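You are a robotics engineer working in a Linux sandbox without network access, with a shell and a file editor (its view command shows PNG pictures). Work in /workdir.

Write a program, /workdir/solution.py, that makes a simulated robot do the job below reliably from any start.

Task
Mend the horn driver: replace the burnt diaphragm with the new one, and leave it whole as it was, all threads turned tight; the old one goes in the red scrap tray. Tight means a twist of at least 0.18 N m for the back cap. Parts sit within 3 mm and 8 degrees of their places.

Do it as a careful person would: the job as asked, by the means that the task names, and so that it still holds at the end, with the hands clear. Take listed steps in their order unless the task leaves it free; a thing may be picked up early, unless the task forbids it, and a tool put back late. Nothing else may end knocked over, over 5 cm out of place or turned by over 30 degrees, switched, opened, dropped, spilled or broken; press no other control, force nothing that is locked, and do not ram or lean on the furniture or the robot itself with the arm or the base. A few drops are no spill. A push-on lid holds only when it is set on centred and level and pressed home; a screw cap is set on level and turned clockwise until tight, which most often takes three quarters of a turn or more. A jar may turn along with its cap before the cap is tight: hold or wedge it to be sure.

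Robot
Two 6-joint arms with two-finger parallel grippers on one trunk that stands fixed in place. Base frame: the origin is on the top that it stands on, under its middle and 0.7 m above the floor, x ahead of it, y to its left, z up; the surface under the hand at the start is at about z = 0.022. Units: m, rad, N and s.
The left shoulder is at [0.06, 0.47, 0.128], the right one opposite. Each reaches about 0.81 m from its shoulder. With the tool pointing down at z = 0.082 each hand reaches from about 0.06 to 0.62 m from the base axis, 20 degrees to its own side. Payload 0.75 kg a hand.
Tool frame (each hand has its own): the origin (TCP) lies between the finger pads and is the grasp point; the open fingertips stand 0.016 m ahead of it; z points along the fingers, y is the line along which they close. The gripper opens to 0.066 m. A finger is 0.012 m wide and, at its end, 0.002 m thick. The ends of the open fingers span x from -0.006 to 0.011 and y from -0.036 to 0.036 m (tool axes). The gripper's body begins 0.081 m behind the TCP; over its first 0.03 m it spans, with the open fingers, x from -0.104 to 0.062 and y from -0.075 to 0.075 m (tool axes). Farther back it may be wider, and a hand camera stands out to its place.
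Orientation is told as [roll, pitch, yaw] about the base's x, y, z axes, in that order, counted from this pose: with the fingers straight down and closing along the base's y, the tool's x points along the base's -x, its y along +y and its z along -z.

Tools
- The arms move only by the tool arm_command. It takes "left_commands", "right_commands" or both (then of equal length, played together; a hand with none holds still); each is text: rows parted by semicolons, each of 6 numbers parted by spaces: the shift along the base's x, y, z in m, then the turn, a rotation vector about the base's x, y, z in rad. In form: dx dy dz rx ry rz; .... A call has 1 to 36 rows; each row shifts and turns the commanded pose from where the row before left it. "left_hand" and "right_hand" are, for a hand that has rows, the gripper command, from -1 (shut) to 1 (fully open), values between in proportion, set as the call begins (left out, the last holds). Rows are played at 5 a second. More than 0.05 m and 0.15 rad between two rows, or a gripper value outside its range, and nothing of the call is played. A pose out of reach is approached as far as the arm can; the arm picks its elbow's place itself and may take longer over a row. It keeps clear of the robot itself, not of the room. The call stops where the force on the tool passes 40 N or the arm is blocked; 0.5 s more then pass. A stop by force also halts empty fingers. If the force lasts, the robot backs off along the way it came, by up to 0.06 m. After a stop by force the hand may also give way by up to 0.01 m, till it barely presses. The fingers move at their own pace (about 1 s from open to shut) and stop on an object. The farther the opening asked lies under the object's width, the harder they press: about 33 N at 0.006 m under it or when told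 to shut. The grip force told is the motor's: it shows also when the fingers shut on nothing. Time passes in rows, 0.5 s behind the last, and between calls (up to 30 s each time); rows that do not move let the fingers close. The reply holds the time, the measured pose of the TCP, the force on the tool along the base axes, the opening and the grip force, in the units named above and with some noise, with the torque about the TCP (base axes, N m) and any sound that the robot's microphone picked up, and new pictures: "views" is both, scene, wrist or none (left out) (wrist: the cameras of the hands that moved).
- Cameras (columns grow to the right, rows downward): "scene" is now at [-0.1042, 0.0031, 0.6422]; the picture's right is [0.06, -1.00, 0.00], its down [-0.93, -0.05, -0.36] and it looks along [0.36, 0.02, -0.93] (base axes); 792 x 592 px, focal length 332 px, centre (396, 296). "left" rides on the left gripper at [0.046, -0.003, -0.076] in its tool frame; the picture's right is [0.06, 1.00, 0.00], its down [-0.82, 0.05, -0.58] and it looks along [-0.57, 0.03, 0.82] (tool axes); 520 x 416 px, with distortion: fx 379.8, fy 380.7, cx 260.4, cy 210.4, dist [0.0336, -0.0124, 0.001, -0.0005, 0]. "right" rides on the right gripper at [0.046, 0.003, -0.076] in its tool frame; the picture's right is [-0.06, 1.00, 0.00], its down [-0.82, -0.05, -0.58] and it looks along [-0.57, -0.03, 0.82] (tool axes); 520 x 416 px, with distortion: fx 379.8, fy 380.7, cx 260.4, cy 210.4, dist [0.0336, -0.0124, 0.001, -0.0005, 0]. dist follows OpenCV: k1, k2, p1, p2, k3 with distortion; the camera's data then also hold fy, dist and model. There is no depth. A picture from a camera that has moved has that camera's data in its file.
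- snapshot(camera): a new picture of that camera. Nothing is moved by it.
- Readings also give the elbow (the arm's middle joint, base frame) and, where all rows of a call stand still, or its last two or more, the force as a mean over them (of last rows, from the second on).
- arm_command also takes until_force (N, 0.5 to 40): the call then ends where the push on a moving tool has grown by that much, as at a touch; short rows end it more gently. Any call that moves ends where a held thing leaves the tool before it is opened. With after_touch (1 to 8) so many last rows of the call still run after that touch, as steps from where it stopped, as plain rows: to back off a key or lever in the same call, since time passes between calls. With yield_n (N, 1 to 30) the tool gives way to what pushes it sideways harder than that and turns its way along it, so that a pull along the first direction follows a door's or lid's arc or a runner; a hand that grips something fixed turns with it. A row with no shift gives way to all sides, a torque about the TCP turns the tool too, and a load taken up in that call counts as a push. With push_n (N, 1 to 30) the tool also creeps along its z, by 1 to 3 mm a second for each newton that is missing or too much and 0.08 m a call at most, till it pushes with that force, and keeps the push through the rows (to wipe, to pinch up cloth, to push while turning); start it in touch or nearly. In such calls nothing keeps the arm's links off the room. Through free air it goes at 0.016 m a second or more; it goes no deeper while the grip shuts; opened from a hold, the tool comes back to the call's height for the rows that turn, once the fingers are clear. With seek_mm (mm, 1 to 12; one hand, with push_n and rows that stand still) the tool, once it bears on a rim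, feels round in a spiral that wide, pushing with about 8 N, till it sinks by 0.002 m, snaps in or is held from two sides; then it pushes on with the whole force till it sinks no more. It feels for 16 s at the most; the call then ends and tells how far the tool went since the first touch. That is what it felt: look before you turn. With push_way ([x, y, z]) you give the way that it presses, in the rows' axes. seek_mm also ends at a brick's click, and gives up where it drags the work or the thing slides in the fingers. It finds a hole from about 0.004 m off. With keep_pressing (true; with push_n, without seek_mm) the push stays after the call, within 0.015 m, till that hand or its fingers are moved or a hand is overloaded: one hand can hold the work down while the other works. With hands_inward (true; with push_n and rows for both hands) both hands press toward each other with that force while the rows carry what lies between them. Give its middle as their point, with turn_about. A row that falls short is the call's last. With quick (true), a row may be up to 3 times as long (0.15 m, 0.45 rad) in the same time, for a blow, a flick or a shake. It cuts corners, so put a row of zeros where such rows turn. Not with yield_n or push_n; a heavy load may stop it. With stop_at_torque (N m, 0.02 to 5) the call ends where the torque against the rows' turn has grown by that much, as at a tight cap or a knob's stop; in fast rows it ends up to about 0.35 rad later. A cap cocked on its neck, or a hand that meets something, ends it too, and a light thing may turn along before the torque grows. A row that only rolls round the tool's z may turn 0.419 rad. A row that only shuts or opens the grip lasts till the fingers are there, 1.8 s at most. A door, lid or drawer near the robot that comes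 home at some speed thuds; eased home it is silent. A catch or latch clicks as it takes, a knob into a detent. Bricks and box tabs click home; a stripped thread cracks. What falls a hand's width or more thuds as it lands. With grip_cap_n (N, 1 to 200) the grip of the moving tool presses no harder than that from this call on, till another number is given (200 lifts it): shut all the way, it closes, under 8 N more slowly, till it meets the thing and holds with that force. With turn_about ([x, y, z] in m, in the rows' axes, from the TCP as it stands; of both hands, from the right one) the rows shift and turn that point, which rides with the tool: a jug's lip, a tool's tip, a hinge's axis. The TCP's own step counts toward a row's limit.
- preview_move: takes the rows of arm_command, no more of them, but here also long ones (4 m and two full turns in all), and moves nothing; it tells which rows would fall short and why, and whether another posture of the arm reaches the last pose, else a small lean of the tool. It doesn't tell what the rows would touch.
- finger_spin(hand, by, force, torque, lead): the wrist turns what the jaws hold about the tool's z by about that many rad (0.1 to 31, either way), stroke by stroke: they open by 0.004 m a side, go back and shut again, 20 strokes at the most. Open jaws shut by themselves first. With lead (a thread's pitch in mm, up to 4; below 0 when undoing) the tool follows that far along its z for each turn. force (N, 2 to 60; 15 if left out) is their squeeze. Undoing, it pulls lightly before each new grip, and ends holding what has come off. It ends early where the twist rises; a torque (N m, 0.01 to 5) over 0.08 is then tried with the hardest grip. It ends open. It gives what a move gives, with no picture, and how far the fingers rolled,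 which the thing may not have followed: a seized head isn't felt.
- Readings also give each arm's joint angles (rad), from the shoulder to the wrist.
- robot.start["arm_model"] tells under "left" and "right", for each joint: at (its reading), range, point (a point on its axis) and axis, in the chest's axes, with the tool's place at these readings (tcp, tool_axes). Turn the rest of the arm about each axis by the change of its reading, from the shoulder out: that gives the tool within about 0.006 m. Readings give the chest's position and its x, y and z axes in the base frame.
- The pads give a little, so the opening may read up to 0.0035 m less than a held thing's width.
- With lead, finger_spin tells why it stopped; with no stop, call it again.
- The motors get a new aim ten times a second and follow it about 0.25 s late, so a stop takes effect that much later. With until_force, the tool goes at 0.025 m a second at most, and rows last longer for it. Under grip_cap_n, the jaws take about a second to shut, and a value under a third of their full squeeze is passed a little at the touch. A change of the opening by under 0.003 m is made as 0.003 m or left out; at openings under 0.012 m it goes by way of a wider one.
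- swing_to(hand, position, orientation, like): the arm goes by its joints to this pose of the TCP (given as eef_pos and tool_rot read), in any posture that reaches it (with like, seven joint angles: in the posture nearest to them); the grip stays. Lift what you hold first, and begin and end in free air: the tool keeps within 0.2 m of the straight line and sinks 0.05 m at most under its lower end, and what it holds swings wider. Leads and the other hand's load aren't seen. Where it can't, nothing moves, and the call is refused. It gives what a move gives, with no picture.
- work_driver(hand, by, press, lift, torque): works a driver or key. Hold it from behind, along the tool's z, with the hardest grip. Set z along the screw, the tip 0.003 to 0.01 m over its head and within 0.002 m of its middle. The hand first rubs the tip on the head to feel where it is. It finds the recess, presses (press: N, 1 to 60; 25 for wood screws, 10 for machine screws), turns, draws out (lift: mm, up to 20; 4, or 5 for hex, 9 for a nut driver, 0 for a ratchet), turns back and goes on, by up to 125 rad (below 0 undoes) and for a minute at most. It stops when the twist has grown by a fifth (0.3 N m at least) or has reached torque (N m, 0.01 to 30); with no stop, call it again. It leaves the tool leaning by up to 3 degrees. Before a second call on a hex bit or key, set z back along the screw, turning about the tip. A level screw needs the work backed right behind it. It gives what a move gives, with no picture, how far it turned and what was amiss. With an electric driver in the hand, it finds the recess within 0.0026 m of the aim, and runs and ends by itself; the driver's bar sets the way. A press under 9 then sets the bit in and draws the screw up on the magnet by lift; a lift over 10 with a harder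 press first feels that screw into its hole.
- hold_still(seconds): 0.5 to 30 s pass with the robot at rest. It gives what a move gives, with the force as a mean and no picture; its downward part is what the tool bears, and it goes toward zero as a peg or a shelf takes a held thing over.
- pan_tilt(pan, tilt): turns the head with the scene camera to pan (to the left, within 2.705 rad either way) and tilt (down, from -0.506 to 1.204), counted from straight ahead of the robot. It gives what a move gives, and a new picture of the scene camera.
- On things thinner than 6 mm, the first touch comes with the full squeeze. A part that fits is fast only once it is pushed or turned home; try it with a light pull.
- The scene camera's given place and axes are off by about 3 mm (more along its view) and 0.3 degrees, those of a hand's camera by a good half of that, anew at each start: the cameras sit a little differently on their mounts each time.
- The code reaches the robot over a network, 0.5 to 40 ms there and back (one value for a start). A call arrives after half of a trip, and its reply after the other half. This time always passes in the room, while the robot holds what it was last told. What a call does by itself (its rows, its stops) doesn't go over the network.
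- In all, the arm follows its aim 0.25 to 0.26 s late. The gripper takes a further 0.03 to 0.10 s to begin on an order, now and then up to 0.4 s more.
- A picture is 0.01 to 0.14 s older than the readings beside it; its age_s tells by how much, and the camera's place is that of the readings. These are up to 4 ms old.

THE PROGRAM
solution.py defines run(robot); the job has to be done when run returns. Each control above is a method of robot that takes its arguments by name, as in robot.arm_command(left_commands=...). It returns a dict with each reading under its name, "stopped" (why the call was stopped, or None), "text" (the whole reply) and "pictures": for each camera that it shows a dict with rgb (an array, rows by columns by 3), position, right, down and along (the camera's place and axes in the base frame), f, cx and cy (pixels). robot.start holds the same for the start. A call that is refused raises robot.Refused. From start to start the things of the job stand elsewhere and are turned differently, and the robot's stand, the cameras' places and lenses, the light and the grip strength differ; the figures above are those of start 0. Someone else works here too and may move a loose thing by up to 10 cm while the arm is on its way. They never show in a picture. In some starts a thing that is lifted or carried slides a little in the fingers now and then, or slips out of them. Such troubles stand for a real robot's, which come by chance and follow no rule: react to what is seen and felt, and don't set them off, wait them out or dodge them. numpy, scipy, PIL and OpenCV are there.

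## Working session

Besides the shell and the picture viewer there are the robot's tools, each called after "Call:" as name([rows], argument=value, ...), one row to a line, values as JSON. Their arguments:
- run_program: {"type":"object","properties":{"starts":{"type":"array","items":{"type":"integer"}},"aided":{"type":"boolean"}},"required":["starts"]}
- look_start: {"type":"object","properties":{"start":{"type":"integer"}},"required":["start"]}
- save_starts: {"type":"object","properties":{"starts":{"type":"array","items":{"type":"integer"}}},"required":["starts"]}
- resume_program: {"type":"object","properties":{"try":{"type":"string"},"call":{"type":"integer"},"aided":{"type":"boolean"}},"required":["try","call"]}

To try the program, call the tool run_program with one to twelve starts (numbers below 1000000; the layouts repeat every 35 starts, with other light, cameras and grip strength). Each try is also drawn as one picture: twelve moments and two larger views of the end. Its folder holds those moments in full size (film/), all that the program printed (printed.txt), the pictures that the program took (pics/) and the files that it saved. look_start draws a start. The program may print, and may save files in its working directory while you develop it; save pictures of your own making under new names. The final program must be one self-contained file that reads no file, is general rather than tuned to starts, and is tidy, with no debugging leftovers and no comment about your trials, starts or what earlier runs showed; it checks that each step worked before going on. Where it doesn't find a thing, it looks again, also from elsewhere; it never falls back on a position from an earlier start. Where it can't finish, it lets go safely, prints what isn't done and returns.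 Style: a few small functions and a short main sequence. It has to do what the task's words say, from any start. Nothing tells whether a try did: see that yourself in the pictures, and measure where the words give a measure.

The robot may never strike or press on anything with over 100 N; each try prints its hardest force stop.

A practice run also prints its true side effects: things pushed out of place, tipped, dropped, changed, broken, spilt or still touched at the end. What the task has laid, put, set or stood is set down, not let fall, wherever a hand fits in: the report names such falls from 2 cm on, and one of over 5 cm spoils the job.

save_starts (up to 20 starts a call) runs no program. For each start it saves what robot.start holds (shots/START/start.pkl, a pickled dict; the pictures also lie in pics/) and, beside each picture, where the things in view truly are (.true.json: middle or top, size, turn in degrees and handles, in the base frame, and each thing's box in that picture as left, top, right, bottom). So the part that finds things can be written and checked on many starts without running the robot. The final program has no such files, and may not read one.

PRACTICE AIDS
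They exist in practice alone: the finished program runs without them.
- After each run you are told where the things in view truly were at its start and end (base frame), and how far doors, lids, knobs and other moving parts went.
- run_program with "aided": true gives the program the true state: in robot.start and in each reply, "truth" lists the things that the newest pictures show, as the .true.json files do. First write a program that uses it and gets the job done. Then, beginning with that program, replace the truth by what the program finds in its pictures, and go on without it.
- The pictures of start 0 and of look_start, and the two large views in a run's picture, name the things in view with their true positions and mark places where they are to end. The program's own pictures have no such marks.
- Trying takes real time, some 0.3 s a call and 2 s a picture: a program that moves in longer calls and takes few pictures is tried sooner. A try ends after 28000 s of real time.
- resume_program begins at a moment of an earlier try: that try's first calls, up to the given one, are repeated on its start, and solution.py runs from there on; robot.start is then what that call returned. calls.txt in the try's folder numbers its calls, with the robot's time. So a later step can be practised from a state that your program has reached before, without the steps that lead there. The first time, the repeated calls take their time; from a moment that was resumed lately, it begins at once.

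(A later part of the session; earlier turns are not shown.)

```bash
cd /workdir; ls; ls runs; wc -l src/*; cat src/5_job.py
```

```text
dev
pics
runs
shots
solution.py
src
start0
003_start0
004_start0
005_start0
006_start0
007_start0
008_start0
009_start1
009_start3
009_start4
009_start8
010_start1
010_start3
010_start4
010_start8
011_start1
011_start3
012_start1
012_start8
013_start0
013_start3
013_start8
014_start0
014_start3
014_start8
015_start0
015_start3
015_start8
016_start0
016_start1
016_start10
016_start11
016_start2
016_start4
016_start5
016_start6
016_start7
016_start9
017_start12
017_start13
017_start14
017_start15
017_start16
017_start17
017_start18
017_start19
017_start20
017_start4
017_start6
017_start7
  214 src/1_vision.py
  112 src/2_things.py
  165 src/3_arm.py
   64 src/4_scene.py
  396 src/5_job.py
   76 src/9_debug.py
 1027 total


# ---------------------------------------------------------------- the job

LEAD = 0.002 / (2 * np.pi)      # the cap's thread, m per rad
STROKE = 5.2                    # what the wrist turns in one grip, rad
CAP_HOME = 0.045                # height of the cap's rim when it is screwed down
TIGHT = 0.25                    # twist from which on the cap counts as tight, N m
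HEAD_POSES = (0.0, 1.2), (0.2, 1.1), (-0.2, 1.1)
TRIES = 5


def grip_pose(part, pose, yaw, above=0.0):
    """Where the tool takes a part; it leans along only if the part clearly leans."""
    side, height = part.grip
    lean = lean_of(pose) * (norm(lean_of(pose)) > 0.08)
    return frame(pose[:3, 3], lean) @ upright(yaw=yaw) @ frame((side, 0, height + above)) @ DOWN


class Job:
    def __init__(self, robot):
        self.robot = robot
        self.left, self.right = Arm(robot, "left"), Arm(robot, "right")
        self.arm = self.right               # the arm at work; the other one is parked
        self.overview = self.driver = self.tray = None
        self.stack = {BURNT, RING, CAP}     # parts that sit on the driver
        self.lying = {}                     # loose parts and their poses
        self.part = self.held = None        # the part in hand and its pose in the tool's frame

    # -- what is where

    def seat_of(self, part):
        return self.driver @ upright(z=part.seat)

    def pose_of(self, part):
        return self.seat_of(part) if part in self.stack else self.lying[part]

    def in_hand(self):
        return self.arm.pose @ self.held

    def over_neck(self, pose):
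        return norm(gap(pose, self.driver)[:2]) < 0.03

    def forget(self, part):
        self.stack.discard(part)
        self.lying.pop(part, None)

    def note(self, part, pose):
        """Record a part as seen: on its seat, or loose."""
        miss = gap(pose, self.seat_of(part))
        turned = part.period and abs(wrapped(yaw_of(pose) - yaw_of(self.driver), part.period)) > 0.15
        self.forget(part)
        if norm(miss[:2]) < 0.002 and miss[2] < 0.0025 and norm(lean_of(pose)) < 0.06 and not turned:
            self.stack.add(part)
        else:
            self.lying[part] = pose

    def gripping(self, part):
        return abs(self.arm.width - part.width) < 0.004

    def free_spot(self):
        """A roomy place on the bench, near the driver if there is one."""
        free = bare_wood(self.overview)
        for part, pose in self.lying.items():
            free &= distance_from(pose) > part.radius
        room = np.minimum(distance_transform_edt(np.pad(free, 1))[1:-1, 1:-1] * CELL, 0.058)
        wish = frame((0.1, 0.03 * self.arm.outward, 0)) @ self.driver
        return np.r_[BENCH.reshape(-1, 2)[(room - 0.1 * distance_from(wish)).argmax()], 0]

    # -- looking

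    def survey(self):
        """Clear the head's view and find the driver and the scrap tray."""
        self.left.park()
        self.right.park()
        for pan, tilt in HEAD_POSES:
            self.overview = View(self.robot.pan_tilt(pan=pan, tilt=tilt)["pictures"]["scene"])
            driver, match = find_driver(self.overview)
            log('scene driver', ps(driver), match)
            if match > 0.5:
                if self.driver is None:
                    self.lying[NEW] = next(likely_places(self.overview, NEW, driver, [driver]))
                self.driver, self.tray = driver, find_box(self.overview, RED, (0.055, 0.055), 0.025)
                return
        raise Trouble("the driver is nowhere to be seen")

    def use(self, arm):
        (self.right if arm is self.left else self.left).park()
        self.arm = arm
        return arm

    def arm_for(self, pose):
        return self.use(self.left if pose[1, 3] > self.driver[1, 3] + 0.07 else self.right)

    def past_hand(self, view):
        """The view with the part in hand masked out."""
        if not self.part:
            return view
        height = 0.031 if self.part is CAP else self.part.height
        return view.without(carried(self.in_hand(), cylinder(self.part.radius + 0.001, 0, height)))

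    def see_driver(self, first=False):
        """Take a wrist picture and correct the arm's readings by the driver in it."""
        view = self.arm.look()
        top = (0.031, 0.082) if CAP in self.stack else (0.025, 0.054 + 0.01 * len(self.stack))
        seen, match = fit_driver(self.past_hand(view), self.driver, 0.025 if first else 0.005, top, 0.1 if first else 0.003)
        if match < 0.5:
            raise Trouble("the driver is not where it was")
        self.arm.correct(seen, self.driver)
        view.pose = self.driver @ inv(seen) @ view.pose
        return view

    def over_driver(self):
        self.arm.go_over(upright(*self.driver[:2, 3], 0.165, self.arm.easy_yaw(self.driver)) @ DOWN, 0.16)
        return self.see_driver(first=True)

    def see(self, view, part, pose, reach=0.004, **slack):
        pose, match = fit_part(view, part, pose, reach, **slack)
        if match < 0.55:
            raise Trouble(f"the {part.name} is not where it should be")
        return pose

    def check_hold(self, view):
        """Learn how the part sits in the fingers now."""
        if not self.gripping(self.part):
            raise Trouble(f"the {self.part.name} has slipped out")
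        pose, match = fit_part(view, self.part, self.in_hand(), 0.006, tilt=0.04)
        if match < 0.65:
            pose = next(fits_askew(view, self.part, self.in_hand(), 0.008), pose if match > 0.55 else None)
        if pose is None:
            raise Trouble(f"the {self.part.name} sits badly in the fingers")
        self.held = inv(self.arm.pose) @ pose

    def inspect(self, part, place):
        """Look down on a place from the wrist; gives the part's pose if it is there."""
        arm = self.arm_for(place)
        if self.over_neck(place):
            view, guess = self.over_driver(), self.seat_of(part)
        else:
            guess = upright(*place[:2, 3], 0.002)
            arm.go_over(guess @ upright(z=0.15, yaw=arm.work_yaw(guess)) @ frame((-0.04, 0, 0)) @ DOWN, 0.16)
            view = arm.look()
        lowest = part.seat - part.height / 3
        others = [pose for other, pose in self.lying.items() if other is not part]
        for pose in fits_askew(view, part, guess, 0.035):
            if all(norm(gap(pose, other)[:2]) > 0.02 for other in others) and (pose[2, 3] > lowest or not self.over_neck(pose)):
                return pose

    def find(self, part):
        """Look for a part where it was last, then wherever the head sees its like."""
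        last = self.pose_of(part)
        taken = [self.driver, *(pose for other, pose in self.lying.items() if other is not part)]
        for place in (last, *likely_places(self.overview, part, last, taken), self.driver):
            pose = self.inspect(part, place)
            if pose is not None:
                return self.note(part, pose)
        raise Trouble(f"the {part.name} is nowhere to be seen")

    # -- taking and setting down

    def pick(self, part):
        """Grip a part and lift it clear."""
        if part is CAP and CAP in self.stack:
            self.unscrew()
        pose = self.pose_of(part)
        arm, on_driver = self.arm_for(pose), self.over_neck(pose)
        for above in (0.06, 0.02, 0):
            goal, first = grip_pose(part, pose, arm.work_yaw(pose, part is not CAP), above), above > 0.03
            arm.go_over(goal, 0.15) if above else arm.settle(goal)
            view = self.see_driver(first) if on_driver else arm.look()
            if part in self.stack:
                self.see(view, part, pose)
            else:
                pose = self.lying[part] = self.see(view, part, pose, 0.025 if first else 0.004, depth=0.01, tilt=0.04)
        arm.settle(grip_pose(part, pose, arm.work_yaw(pose, part is not CAP)))
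        arm.grip(GRIP)
        if not self.gripping(part):
            raise Trouble(f"missed the {part.name}")
        self.forget(part)
        self.part, self.held = part, inv(arm.pose) @ pose
        arm.lift(PIN_TOP + 0.015 - pose[2, 3] if on_driver else 0.03)
        if arm.load > 10:
            self.let_go(pose)
            raise Trouble(f"the {part.name} is stuck")
        self.check_hold(arm.look())

    def carry(self, place):
        """Bring the part in hand, level, to just above a place."""
        turn = self.arm.work_yaw(frame(place)) + yaw_of(self.in_hand()) - self.arm.yaw()
        goal = upright(*(place + (0, 0, 0.03)), turn) @ inv(self.held)
        self.arm.go_over(goal, PIN_TOP + 0.018 + goal[2, 3] - place[2] - 0.03)

    def lower(self, pose, pace=0.005):
        self.arm.move(frame((0, 0, -0.001)) @ pose @ inv(self.held), pace)

    def let_go(self, pose):
        """Lower the part in hand to this pose, open and rise."""
        self.lower(pose)
        self.lying[self.part], self.part = pose, None
        self.arm.grip(0.06)
        self.arm.lift(0.035)
        self.arm.grip(OPEN)

    def set_down(self, part, place):
        self.let_go(upright(*place, yaw_of(self.in_hand())))
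        self.lying[part] = self.see(self.arm.look(), part, self.lying[part], 0.01, depth=0.01, tilt=0.04)

    def set_aside(self, part):
        self.pick(part)
        spot = self.free_spot()
        self.carry(spot)
        self.check_hold(self.arm.look())
        self.set_down(part, spot)

    def scrap(self, part):
        self.pick(part)
        self.carry(carried(self.tray, (0, 0, TRAY_FLOOR)))
        view = self.arm.look()
        self.check_hold(view)
        tray, match = fit_tray(self.past_hand(view), self.tray)
        log('   TRAY', match, mm(gap(tray, self.tray)))
        if match < 0.7:
            raise Trouble("the scrap tray is not where it was")
        self.set_down(part, carried(tray, (0, 0, TRAY_FLOOR)))

    # -- putting together

    def line_up(self, target):
        """Hold the part just above the pins, straight over its seat."""
        hover = placed(target, (*target[:2, 3], PIN_TOP + 0.006))
        for _ in range(5):
            self.arm.settle(hover @ inv(self.held))
            self.check_hold(self.see_driver())
            miss = gap(hover, self.in_hand())
            log('   LINEUP', mm(miss))
            if norm(miss[:2]) < 0.0008 and abs(miss[5]) < 0.02:
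                return

    def slide_on(self, target):
        """Lower the part onto its seat; tells whether it got past the tips of the pins."""
        for _ in range(2):
            self.lower(target, 0.003)
            self.check_hold(self.see_driver())
            height = self.in_hand()[2, 3]
            log('   DOWN', mm(gap(target, self.in_hand())))
            if not target[2, 3] + 0.002 < height < PIN_TOP - 0.002:
                break
        return height < PIN_TOP - 0.002

    def seat(self, part):
        if part in self.stack:
            return
        self.pick(part)
        arm = self.arm
        turn = arm.work_yaw(self.driver) + yaw_of(self.in_hand()) - arm.yaw()
        if part.period:
            turn += wrapped(yaw_of(self.driver) - turn, part.period)
        target = upright(*self.driver[:2, 3], part.seat, turn)
        arm.go_over(upright(*self.driver[:2, 3], 0.1, turn) @ inv(self.held), 0.12)
        self.check_hold(self.see_driver(first=True))
        for _ in range(4):
            self.line_up(target)
            if self.slide_on(target):
                break
            arm.lift(0.012)
        else:
            raise Trouble(f"the {part.name} does not go on")
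        self.part = None
        self.stack.add(part)
        arm.grip(OPEN)
        arm.lift(0.025)
        pose = self.see(self.see_driver(), part, target, tilt=0.05)
        log('   SEATED', mm(gap(target, pose)))
        self.note(part, pose)
        if part not in self.stack:
            raise Trouble(f"the {part.name} does not sit right")

    # -- the thread

    def cap_height(self, guess):
        return self.see(self.see_driver(), CAP, self.driver @ upright(z=guess))[2, 3]

    def over_cap(self, wrist):
        """Bring the open fingers over the cap with the wrist wound up; tells the yaw and the height of the cap's rim."""
        arm = self.use(self.right)
        height = self.see(self.over_driver(), CAP, self.driver @ upright(z=(CAP_HOME + CAP.seat) / 2))[2, 3]
        arm.roll(wrist)
        yaw = arm.yaw()
        arm.settle(grip_pose(CAP, self.driver @ upright(z=height), yaw, 0.025), 3)
        return yaw, height

    def take_cap(self, yaw, height):
        """Grip the cap on the driver's axis; tells the height of its rim."""
        height = self.cap_height(height)
        self.arm.settle(grip_pose(CAP, self.driver @ upright(z=height), yaw))
        self.arm.grip(GRIP)
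        if not self.gripping(CAP):
            raise Trouble("missed the back cap")
        log('   CAP', height)
        return height

    def unscrew(self):
        yaw, height = self.over_cap(-STROKE / 2)
        for _ in range(8):
            height = self.take_cap(yaw, height)
            angle = np.clip((CAP.seat - height) / LEAD + 2.5, 1, STROKE)
            self.arm.roll(angle)
            self.arm.grip(OPEN)
            if angle < STROKE:
                self.arm.lift(0.02)
                self.arm.roll(STROKE / 2 - angle)
                return
            self.arm.roll(-angle)
        raise Trouble("the back cap does not come loose")

    def tighten_stroke(self, free):
        """One stroke, fast for the angle that is surely free and then feeling for the stop; tells whether it came."""
        arm = self.arm
        arm.bear(0.002)
        if free > 0.3:
            arm.roll(-free, -free * LEAD, stop_at_torque=0.3)
        for _ in range(20):
            step = min(0.05 if arm.torque > 0.15 else 1.5, arm.wrist(arm.pose) + STROKE / 2)
            if arm.torque > TIGHT or step < 0.04:
                break
            arm.roll(-step, -step * LEAD, pace=0.05, stop_at_torque=0.15)
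        tight = arm.torque > TIGHT
        if tight and arm.torque < TIGHT + 0.15:
            arm.roll(-0.06)
        arm.bear(-0.002)
        arm.grip(OPEN)
        return tight

    def screw_on(self, cap):
        self.seat(cap)
        yaw, height = self.over_cap(STROKE / 2)
        for _ in range(7):
            height = self.take_cap(yaw, height)
            if self.tighten_stroke(min((height - CAP_HOME) / LEAD - 1.5, STROKE)):
                if self.cap_height(height) < CAP_HOME + 0.0015:
                    return
                break
            self.arm.roll(STROKE / 2 - self.arm.wrist(self.arm.pose))
        self.set_aside(cap)
        raise Trouble("the back cap does not screw down")

    # -- when something goes wrong

    def free_hand(self):
        """Empty the hand: a part that is still in it is set down on the bench."""
        if self.part and self.gripping(self.part):
            self.survey()
            spot = self.free_spot()
            self.carry(spot)
            self.let_go(upright(*spot, yaw_of(self.in_hand())))
        elif self.part:
            self.lying[self.part], self.part = self.in_hand(), None
        self.arm.grip(OPEN)

    def attempt(self, step, part):
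        """Do a step; after a mishap, take stock and try again. Tells whether it was done."""
        for again in range(TRIES):
            try:
                if again or self.driver is None:
                    self.free_hand()
                    self.survey()
                if again:
                    self.find(part)
                step(part)
                return True
            except Trouble as trouble:
                print(f"{part.name}: {trouble}")
                log('!! TROUBLE', trouble)
        return False

    def clear_hands(self):
        for step in (self.free_hand, self.left.park, self.right.park):
            try:
                step()
            except Trouble as trouble:
                print(f"While clearing the hands: {trouble}")


def run(robot):
    job = Job(robot)
    steps = [("take the back cap off", job.set_aside, CAP),
             ("take the clamp ring off", job.set_aside, RING),
             ("put the burnt diaphragm in the scrap tray", job.scrap, BURNT),
             ("fit the new diaphragm", job.seat, NEW),
             ("put the clamp ring back", job.seat, RING),
             ("screw the back cap on tight", job.screw_on, CAP)]
    while steps and job.attempt(*steps[0][1:]):
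        print("Done:", steps.pop(0)[0])
    job.clear_hands()
    for name, _, _ in steps:
        print("Not done:", name)
```

```bash
cd /workdir; cat src/1_vision.py src/2_things.py
```

```text
"""Replace a horn driver's diaphragm: cap off, clamp ring off, swap, ring on, cap tight."""
from copy import copy
from dataclasses import dataclass
from itertools import product
from typing import Callable

import cv2
import numpy as np
from numpy.linalg import inv, norm
from scipy.ndimage import distance_transform_edt, gaussian_filter, map_coordinates
from scipy.spatial.transform import Rotation

GREY, BLUE, RED, STRIPE, ANY = range(5)


class Trouble(Exception):
    """A step did not work."""


# ---------------------------------------------------------------- poses (4 x 4 matrices)

def frame(place=(0, 0, 0), turn=(0, 0, 0)):
    pose = np.eye(4)
    pose[:3, :3], pose[:3, 3] = Rotation.from_rotvec(turn).as_matrix(), place
    return pose


def upright(x=0.0, y=0.0, z=0.0, yaw=0.0):
    return frame((x, y, z), (0, 0, yaw))


def placed(pose, place):
    pose = pose.copy()
    pose[:3, 3] = place
    return pose


def carried(pose, points):
    return np.asarray(points)[..., :3] @ pose[:3, :3].T + pose[:3, 3]


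def gap(goal, pose):
    """Shift and turn that lead from pose to goal."""
    return np.r_[goal[:3, 3] - pose[:3, 3], Rotation.from_matrix(goal[:3, :3] @ pose[:3, :3].T).as_rotvec()]


def yaw_of(pose):
    return np.arctan2(-pose[0, 1], pose[1, 1])


def lean_of(pose):
    """The turn by which a pose's z leans away from the vertical."""
    return np.cross((0, 0, 1), pose[:3, 2])


def wrapped(angle, period=2 * np.pi):
    return (angle + period / 2) % period - period / 2


DOWN = frame(turn=(0, np.pi, 0))


# ---------------------------------------------------------------- pictures

class View:
    """A picture with its camera; `pose` is where the camera is."""

    def __init__(self, picture):
        self.pose = np.eye(4)
        self.pose[:3, :3] = Rotation.from_matrix(np.array([picture[k] for k in ("right", "down", "along")]).T).as_matrix()
        self.pose[:3, 3] = picture["position"]
        self.focal = np.array([picture["f"], picture.get("fy", picture["f"])])
        self.centre = np.array([picture["cx"], picture["cy"]])
        self.distortion = picture.get("dist", [0] * 5)
        self.rgb = picture["rgb"] / np.percentile(picture["rgb"], 70)
        self.colours = red, green, blue = [gaussian_filter(self.rgb[..., k], 0.7) for k in range(3)]
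        grey = (red + green + blue) / 3
        self.layers = grey, 2 * (blue - red), 2 * (red - green)
        self.hidden = np.zeros(grey.shape, np.uint8)

    def pixels(self, points):
        local = carried(inv(self.pose), points)
        x, y = np.moveaxis(local[..., :2] / np.maximum(local[..., 2:], 0.005), -1, 0)
        k1, k2, p1, p2, _ = self.distortion
        r = np.minimum(x * x + y * y, 2)
        scale = 1 + r * (k1 + r * k2)
        bent = x * scale + 2 * p1 * x * y + p2 * (r + 2 * x * x), y * scale + p1 * (r + 2 * y * y) + 2 * p2 * x * y
        return np.stack(bent, -1) * self.focal + self.centre

    def without(self, *bodies):
        """The same view with these convex bodies masked out."""
        view = copy(self)
        view.hidden = self.hidden.copy()
        for points in bodies:
            hull = cv2.convexHull(np.round(self.pixels(points)).astype(np.int32))
            cv2.fillConvexPoly(view.hidden, hull, 1)
            cv2.polylines(view.hidden, [hull], True, 1, 5)
        return view


def sample(image, pixels, outside=np.nan):
    return map_coordinates(image, [pixels[..., 1], pixels[..., 0]], order=1, cval=outside)


# An edge model has one row per point: place, direction, colour layer. The layer is higher to the left.

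def circle(radius, z, layer=GREY, sign=1, at=(0, 0), n=60):
    a = np.linspace(0, 2 * np.pi, n, endpoint=False)
    return np.c_[at[0] + radius * np.cos(a), at[1] + radius * np.sin(a), np.full(n, z),
                 -sign * np.sin(a), sign * np.cos(a), np.zeros(n), np.full(n, layer)]


def path(corners, layer=GREY, n=16):
    corners = np.array(corners, float)
    return np.vstack([np.c_[a + np.linspace(0.1, 0.9, n)[:, None] * (b - a), np.tile((b - a) / norm(b - a), (n, 1)),
                            np.full(n, layer)] for a, b in zip(corners, corners[1:])])


def box(x0, x1, y0, y1, z, layer, n):
    return path([(x1, y0, z), (x1, y1, z), (x0, y1, z), (x0, y0, z), (x1, y0, z)], layer, n)


def cylinder(radius, low, high):
    return np.vstack([circle(radius, low), circle(radius, high)])


def outline(radius, low, high, eye, layer, sign):
    """A cylinder's silhouette: the foot on the side of the eye, the top on the other."""
    edges = circle(radius, high, layer, sign)
    edges[edges[:, :2] @ eye[:2] > radius ** 2, 2] = low
    return edges


def far_rim(radius, z, eye, layer, sign):
    """That part of a cylinder's top rim below which the wall is out of sight."""
    edges = circle(radius, z, layer, sign, n=80)
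    return edges[edges[:, :2] @ eye[:2] < radius ** 2]


def edge_pixels(view, edges, pose):
    at = view.pixels(carried(pose, edges))
    along = view.pixels(carried(pose, edges[:, :3] + 1e-4 * edges[:, 3:6])) - at
    return at, along[:, ::-1] * [1, -1] / norm(along, axis=1, keepdims=True)


def contrast(view, edges, at, normal, spread):
    """Step in brightness across each edge at several trial pixels; NaN where it can't be seen."""
    steps = np.zeros(at.shape[:-1])
    for layer in np.unique(edges[:, 6]).astype(int):
        k = edges[:, 6] == layer
        here, across = at[k], spread * normal[k, None]
        if layer == ANY:
            steps[k] = norm([sample(c, here + across) - sample(c, here - across) for c in view.colours], axis=0) / 2
        elif layer == STRIPE:
            beside = [sample(view.layers[GREY], here + side * across) for side in (-2.5, 2.5)]
            steps[k] = sample(view.layers[GREY], here) - np.maximum(*beside)
        else:
            steps[k] = sample(view.layers[layer], here + across) - sample(view.layers[layer], here - across)
    return np.where(sample(view.hidden, at, 1) > 0, np.nan, steps)


def best_of(view, edges, pose, trials, spread):
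    """Index of the trial (a copy of the edges' points, moved) that matches the picture best."""
    normal = edge_pixels(view, edges, pose)[1]
    steps = contrast(view, edges, view.pixels(carried(pose, trials)), normal, spread)
    return np.nan_to_num(np.clip(steps, -0.3, 0.3)).mean(0).argmax()


def slid_to_match(view, edges, pose, reach):
    """Coarse search in the thing's own plane."""
    step = 2.5 * norm(carried(pose, edges).mean(0) - view.pose[:3, 3]) / view.focal[0]
    row = np.arange(-reach, reach + step, step)
    shifts = np.stack(np.meshgrid(row, row, [0]), -1).reshape(-1, 3)
    return pose @ frame(shifts[best_of(view, edges, pose, edges[:, None, :3] + shifts, 2.5)])


def spun_to_match(view, edges, pose, period):
    """Coarse search round the thing's own axis."""
    def score(trial):
        at, normal = edge_pixels(view, edges, trial)
        return np.nan_to_num(np.clip(contrast(view, edges, at[:, None], normal, 2), -0.4, 0.4)).sum()
    return max((pose @ upright(yaw=a) for a in np.arange(-period / 2, period / 2, 0.05)), key=score)


def fit(view, edges, pose, slack, reaches=(8, 5, 3, 2)):
    """Pose that lays the edges on the picture, and the share of them that match.

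    slack: expected error of the pose given, as shift and turn in the thing's own axes.
    """
    slack, middle = np.array(slack, float), frame((0, 0, edges[:, 2].mean()))
    pivot, back = pose @ middle, inv(middle)

    def posed(x):
        return pivot @ frame(x[:3] * slack[:3], x[3:] * slack[3:]) @ back

    x = np.zeros(6)
    for reach in reaches:
        at, normal = edge_pixels(view, edges, posed(x))
        offsets = np.arange(-reach, reach + 0.1, 0.25)
        steps = contrast(view, edges, at[:, None] + normal[:, None] * offsets[:, None], normal, 1.0)
        seen = ~np.isnan(steps).any(1)
        peak = np.nan_to_num(steps).argmax(1)
        good = seen & (steps.max(1) > 0.05) & (peak > 0) & (peak < len(offsets) - 1)
        found = (at + normal * offsets[peak, None])[good]

        def misses(x):
            return ((view.pixels(carried(posed(x), edges[good])) - found) * normal[good]).sum(1)

        for _ in range(4):
            miss = misses(x)
            slopes = np.transpose([(misses(x + step) - miss) * 100 for step in np.eye(6) / 100])
            weighted = slopes.T / (1 + (miss / (0.3 * reach)) ** 2)
            x = x - np.linalg.solve(weighted @ slopes + np.eye(6), weighted @ miss + x)
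    return posed(x), np.sum(abs(misses(x)) < 1.0) / max(seen.sum(), 0.25 * len(edges))


# ---------------------------------------------------------------- the things
# Origins lie in the middle of the underside; red marks and the thick pin lie toward -y.

PIN_OFFSET, PIN_TOP = 0.0185, 0.071
RED_DOT = circle(0.004, 0.0438, RED, at=(0, -0.0368), n=12)
TRAY_RIM, TRAY_FLOOR = box(-0.055, 0.055, -0.055, 0.055, 0.025, RED, 24), 0.004


def driver_edges(eye):
    plate = box(-0.05, 0.05, -0.065, 0.065, 0.0129, BLUE, 30)
    outward = plate[:, [4, 3]] * [1, -1]
    plate[((eye[:2] - plate[:, :2]) * outward).sum(1) > 0, 2] = 0.0009
    return np.vstack([plate, circle(0.0426, 0.0438, n=100), RED_DOT,
                      *(circle(0.0045, 0.0178, at=(0, y), n=12) for y in (-0.0542, 0.0542))])


def finger_edges(width):
    """Outline of both finger tips, in the tool's frame."""
    tip = np.array([(0.0124, 0.0096, -0.003), (0.008, 0.003, 0.0164), (0.008, 0, 0.0164),
                    (-0.0017, 0, 0.0164), (-0.0052, 0.0002, -0.003)]) + (0, width / 2, 0)
    edges = np.vstack([path(tip[:2]), path(tip[2:])])
    return np.vstack([edges * [1, -1, 1, 1, -1, 1, 1], edges * [1, 1, 1, -1, -1, -1, 1]])


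def finger_hulls(width):
    hull = np.array([(0.009, 0, 0.017), (-0.002, 0, 0.017), (0.009, 0.003, 0.017), (-0.015, 0, -0.052),
                     (-0.015, 0.05, -0.052), (0.024, 0.026, -0.052)]) + (0, width / 2, 0)
    return hull, hull * [1, -1, 1]


def cap_edges(eye):
    return np.vstack([circle(0.012, 0.045, STRIPE), outline(0.03, 0, 0.031, eye, GREY, -1)])


def ring_edges(eye):
    return np.vstack([far_rim(0.0235, 0.009, eye, ANY, 1), circle(0.0145, 0.009, ANY)])


def new_edges(eye):
    return np.vstack([far_rim(0.0235, 0.01, eye, BLUE, 1), circle(0.0138, 0.01, BLUE, -1)])


def burnt_edges(eye):
    return np.vstack([far_rim(0.0235, 0.01, eye, ANY, 1), circle(0.0138, 0.01, GREY, -1)])


def holes(thick, thin, z):
    return np.vstack([circle(thick, z, ANY, at=(0, -PIN_OFFSET), n=14), circle(thin, z, ANY, at=(0, PIN_OFFSET), n=14)])


RING_MARKS = holes(0.0026, 0.0026, 0.009)
DIAPHRAGM_MARKS = np.vstack([holes(0.0026, 0.0018, 0.01),
                             *(box(x - 0.003, x + 0.003, -0.0232, -0.0154, 0.01, RED, 4) for x in (-0.0085, 0.0085))])


@dataclass(eq=False)
class Part:
    name: str
    radius: float
    height: float
    seat: float             # height of its underside when it is set on the driver
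    width: float            # where it is gripped
    grip: tuple             # the TCP in its frame: to the side of the camera's opposite, and up
    edges: Callable         # round edges, as seen from a point
    marks: np.ndarray       # edges that show how it is turned
    period: float           # turn after which it looks the same
    blueness: int           # whether it is more or less blue than the bench


CAP = Part("back cap", 0.03, 0.045, 0.051, 0.041, (0, 0.051), cap_edges, np.zeros((0, 7)), 0, 1)
RING = Part("clamp ring", 0.0235, 0.009, 0.064, 0.046, (0.0025, 0.018), ring_edges, RING_MARKS, np.pi, -1)
BURNT = Part("burnt diaphragm", 0.0235, 0.01, 0.054, 0.046, (0.0025, 0.018), burnt_edges, DIAPHRAGM_MARKS, 2 * np.pi, 1)
NEW = Part("new diaphragm", 0.0235, 0.01, 0.054, 0.046, (0.0025, 0.018), new_edges, DIAPHRAGM_MARKS, 2 * np.pi, 1)


def eye_in(view, pose):
    return (inv(pose) @ view.pose)[:3, 3]


def fit_part(view, part, pose, reach, tilt=0.02, depth=0.004):
    """Pose of a part that lies within reach of the pose given, and how well it matches."""
    pose = slid_to_match(view, part.edges(eye_in(view, pose)), pose, reach)
    edges = part.edges(eye_in(view, pose))
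    pose, match = fit(view, edges, pose, [0.005, 0.005, depth, tilt, tilt, 0])
    if not part.period:
        return pose, match
    pose = spun_to_match(view, part.marks, pose, part.period)
    edges = np.vstack([part.edges(eye_in(view, pose)), part.marks])
    return fit(view, edges, pose, [0.005, 0.005, depth, tilt, tilt, 0.1], (6, 4, 3, 2))


def fits_askew(view, part, pose, reach):
    """Poses that match a part which may have come to rest higher, or leaning; level ones first."""
    for z, lean in product((0, 0.01), ((0, 0, 0), (0.25, 0, 0), (-0.25, 0, 0), (0, 0.25, 0), (0, -0.25, 0))):
        seen, match = fit_part(view, part, pose @ frame((0, 0, z), lean), reach, 0.08, 0.01)
        if match > 0.65:
            yield seen


def fit_driver(view, pose, reach, top, tilt):
    """top: radius and height of what stands on the driver's neck."""
    edges = driver_edges(eye_in(view, pose))
    pose = slid_to_match(view, edges, pose, reach)
    view = view.without(carried(pose, cylinder(top[0], 0.045, top[1])))
    return fit(view, edges, pose, [0.02, 0.02, 0.01, tilt, tilt, 0.1], (12, 8, 5, 3, 2))


def fit_tray(view, pose):
    pose = slid_to_match(view, TRAY_RIM, pose, 0.02)
    return fit(view, TRAY_RIM, pose, [0.01, 0.01, 0.005, 0.02, 0.02, 0.1], (12, 8, 5, 3, 2))
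```

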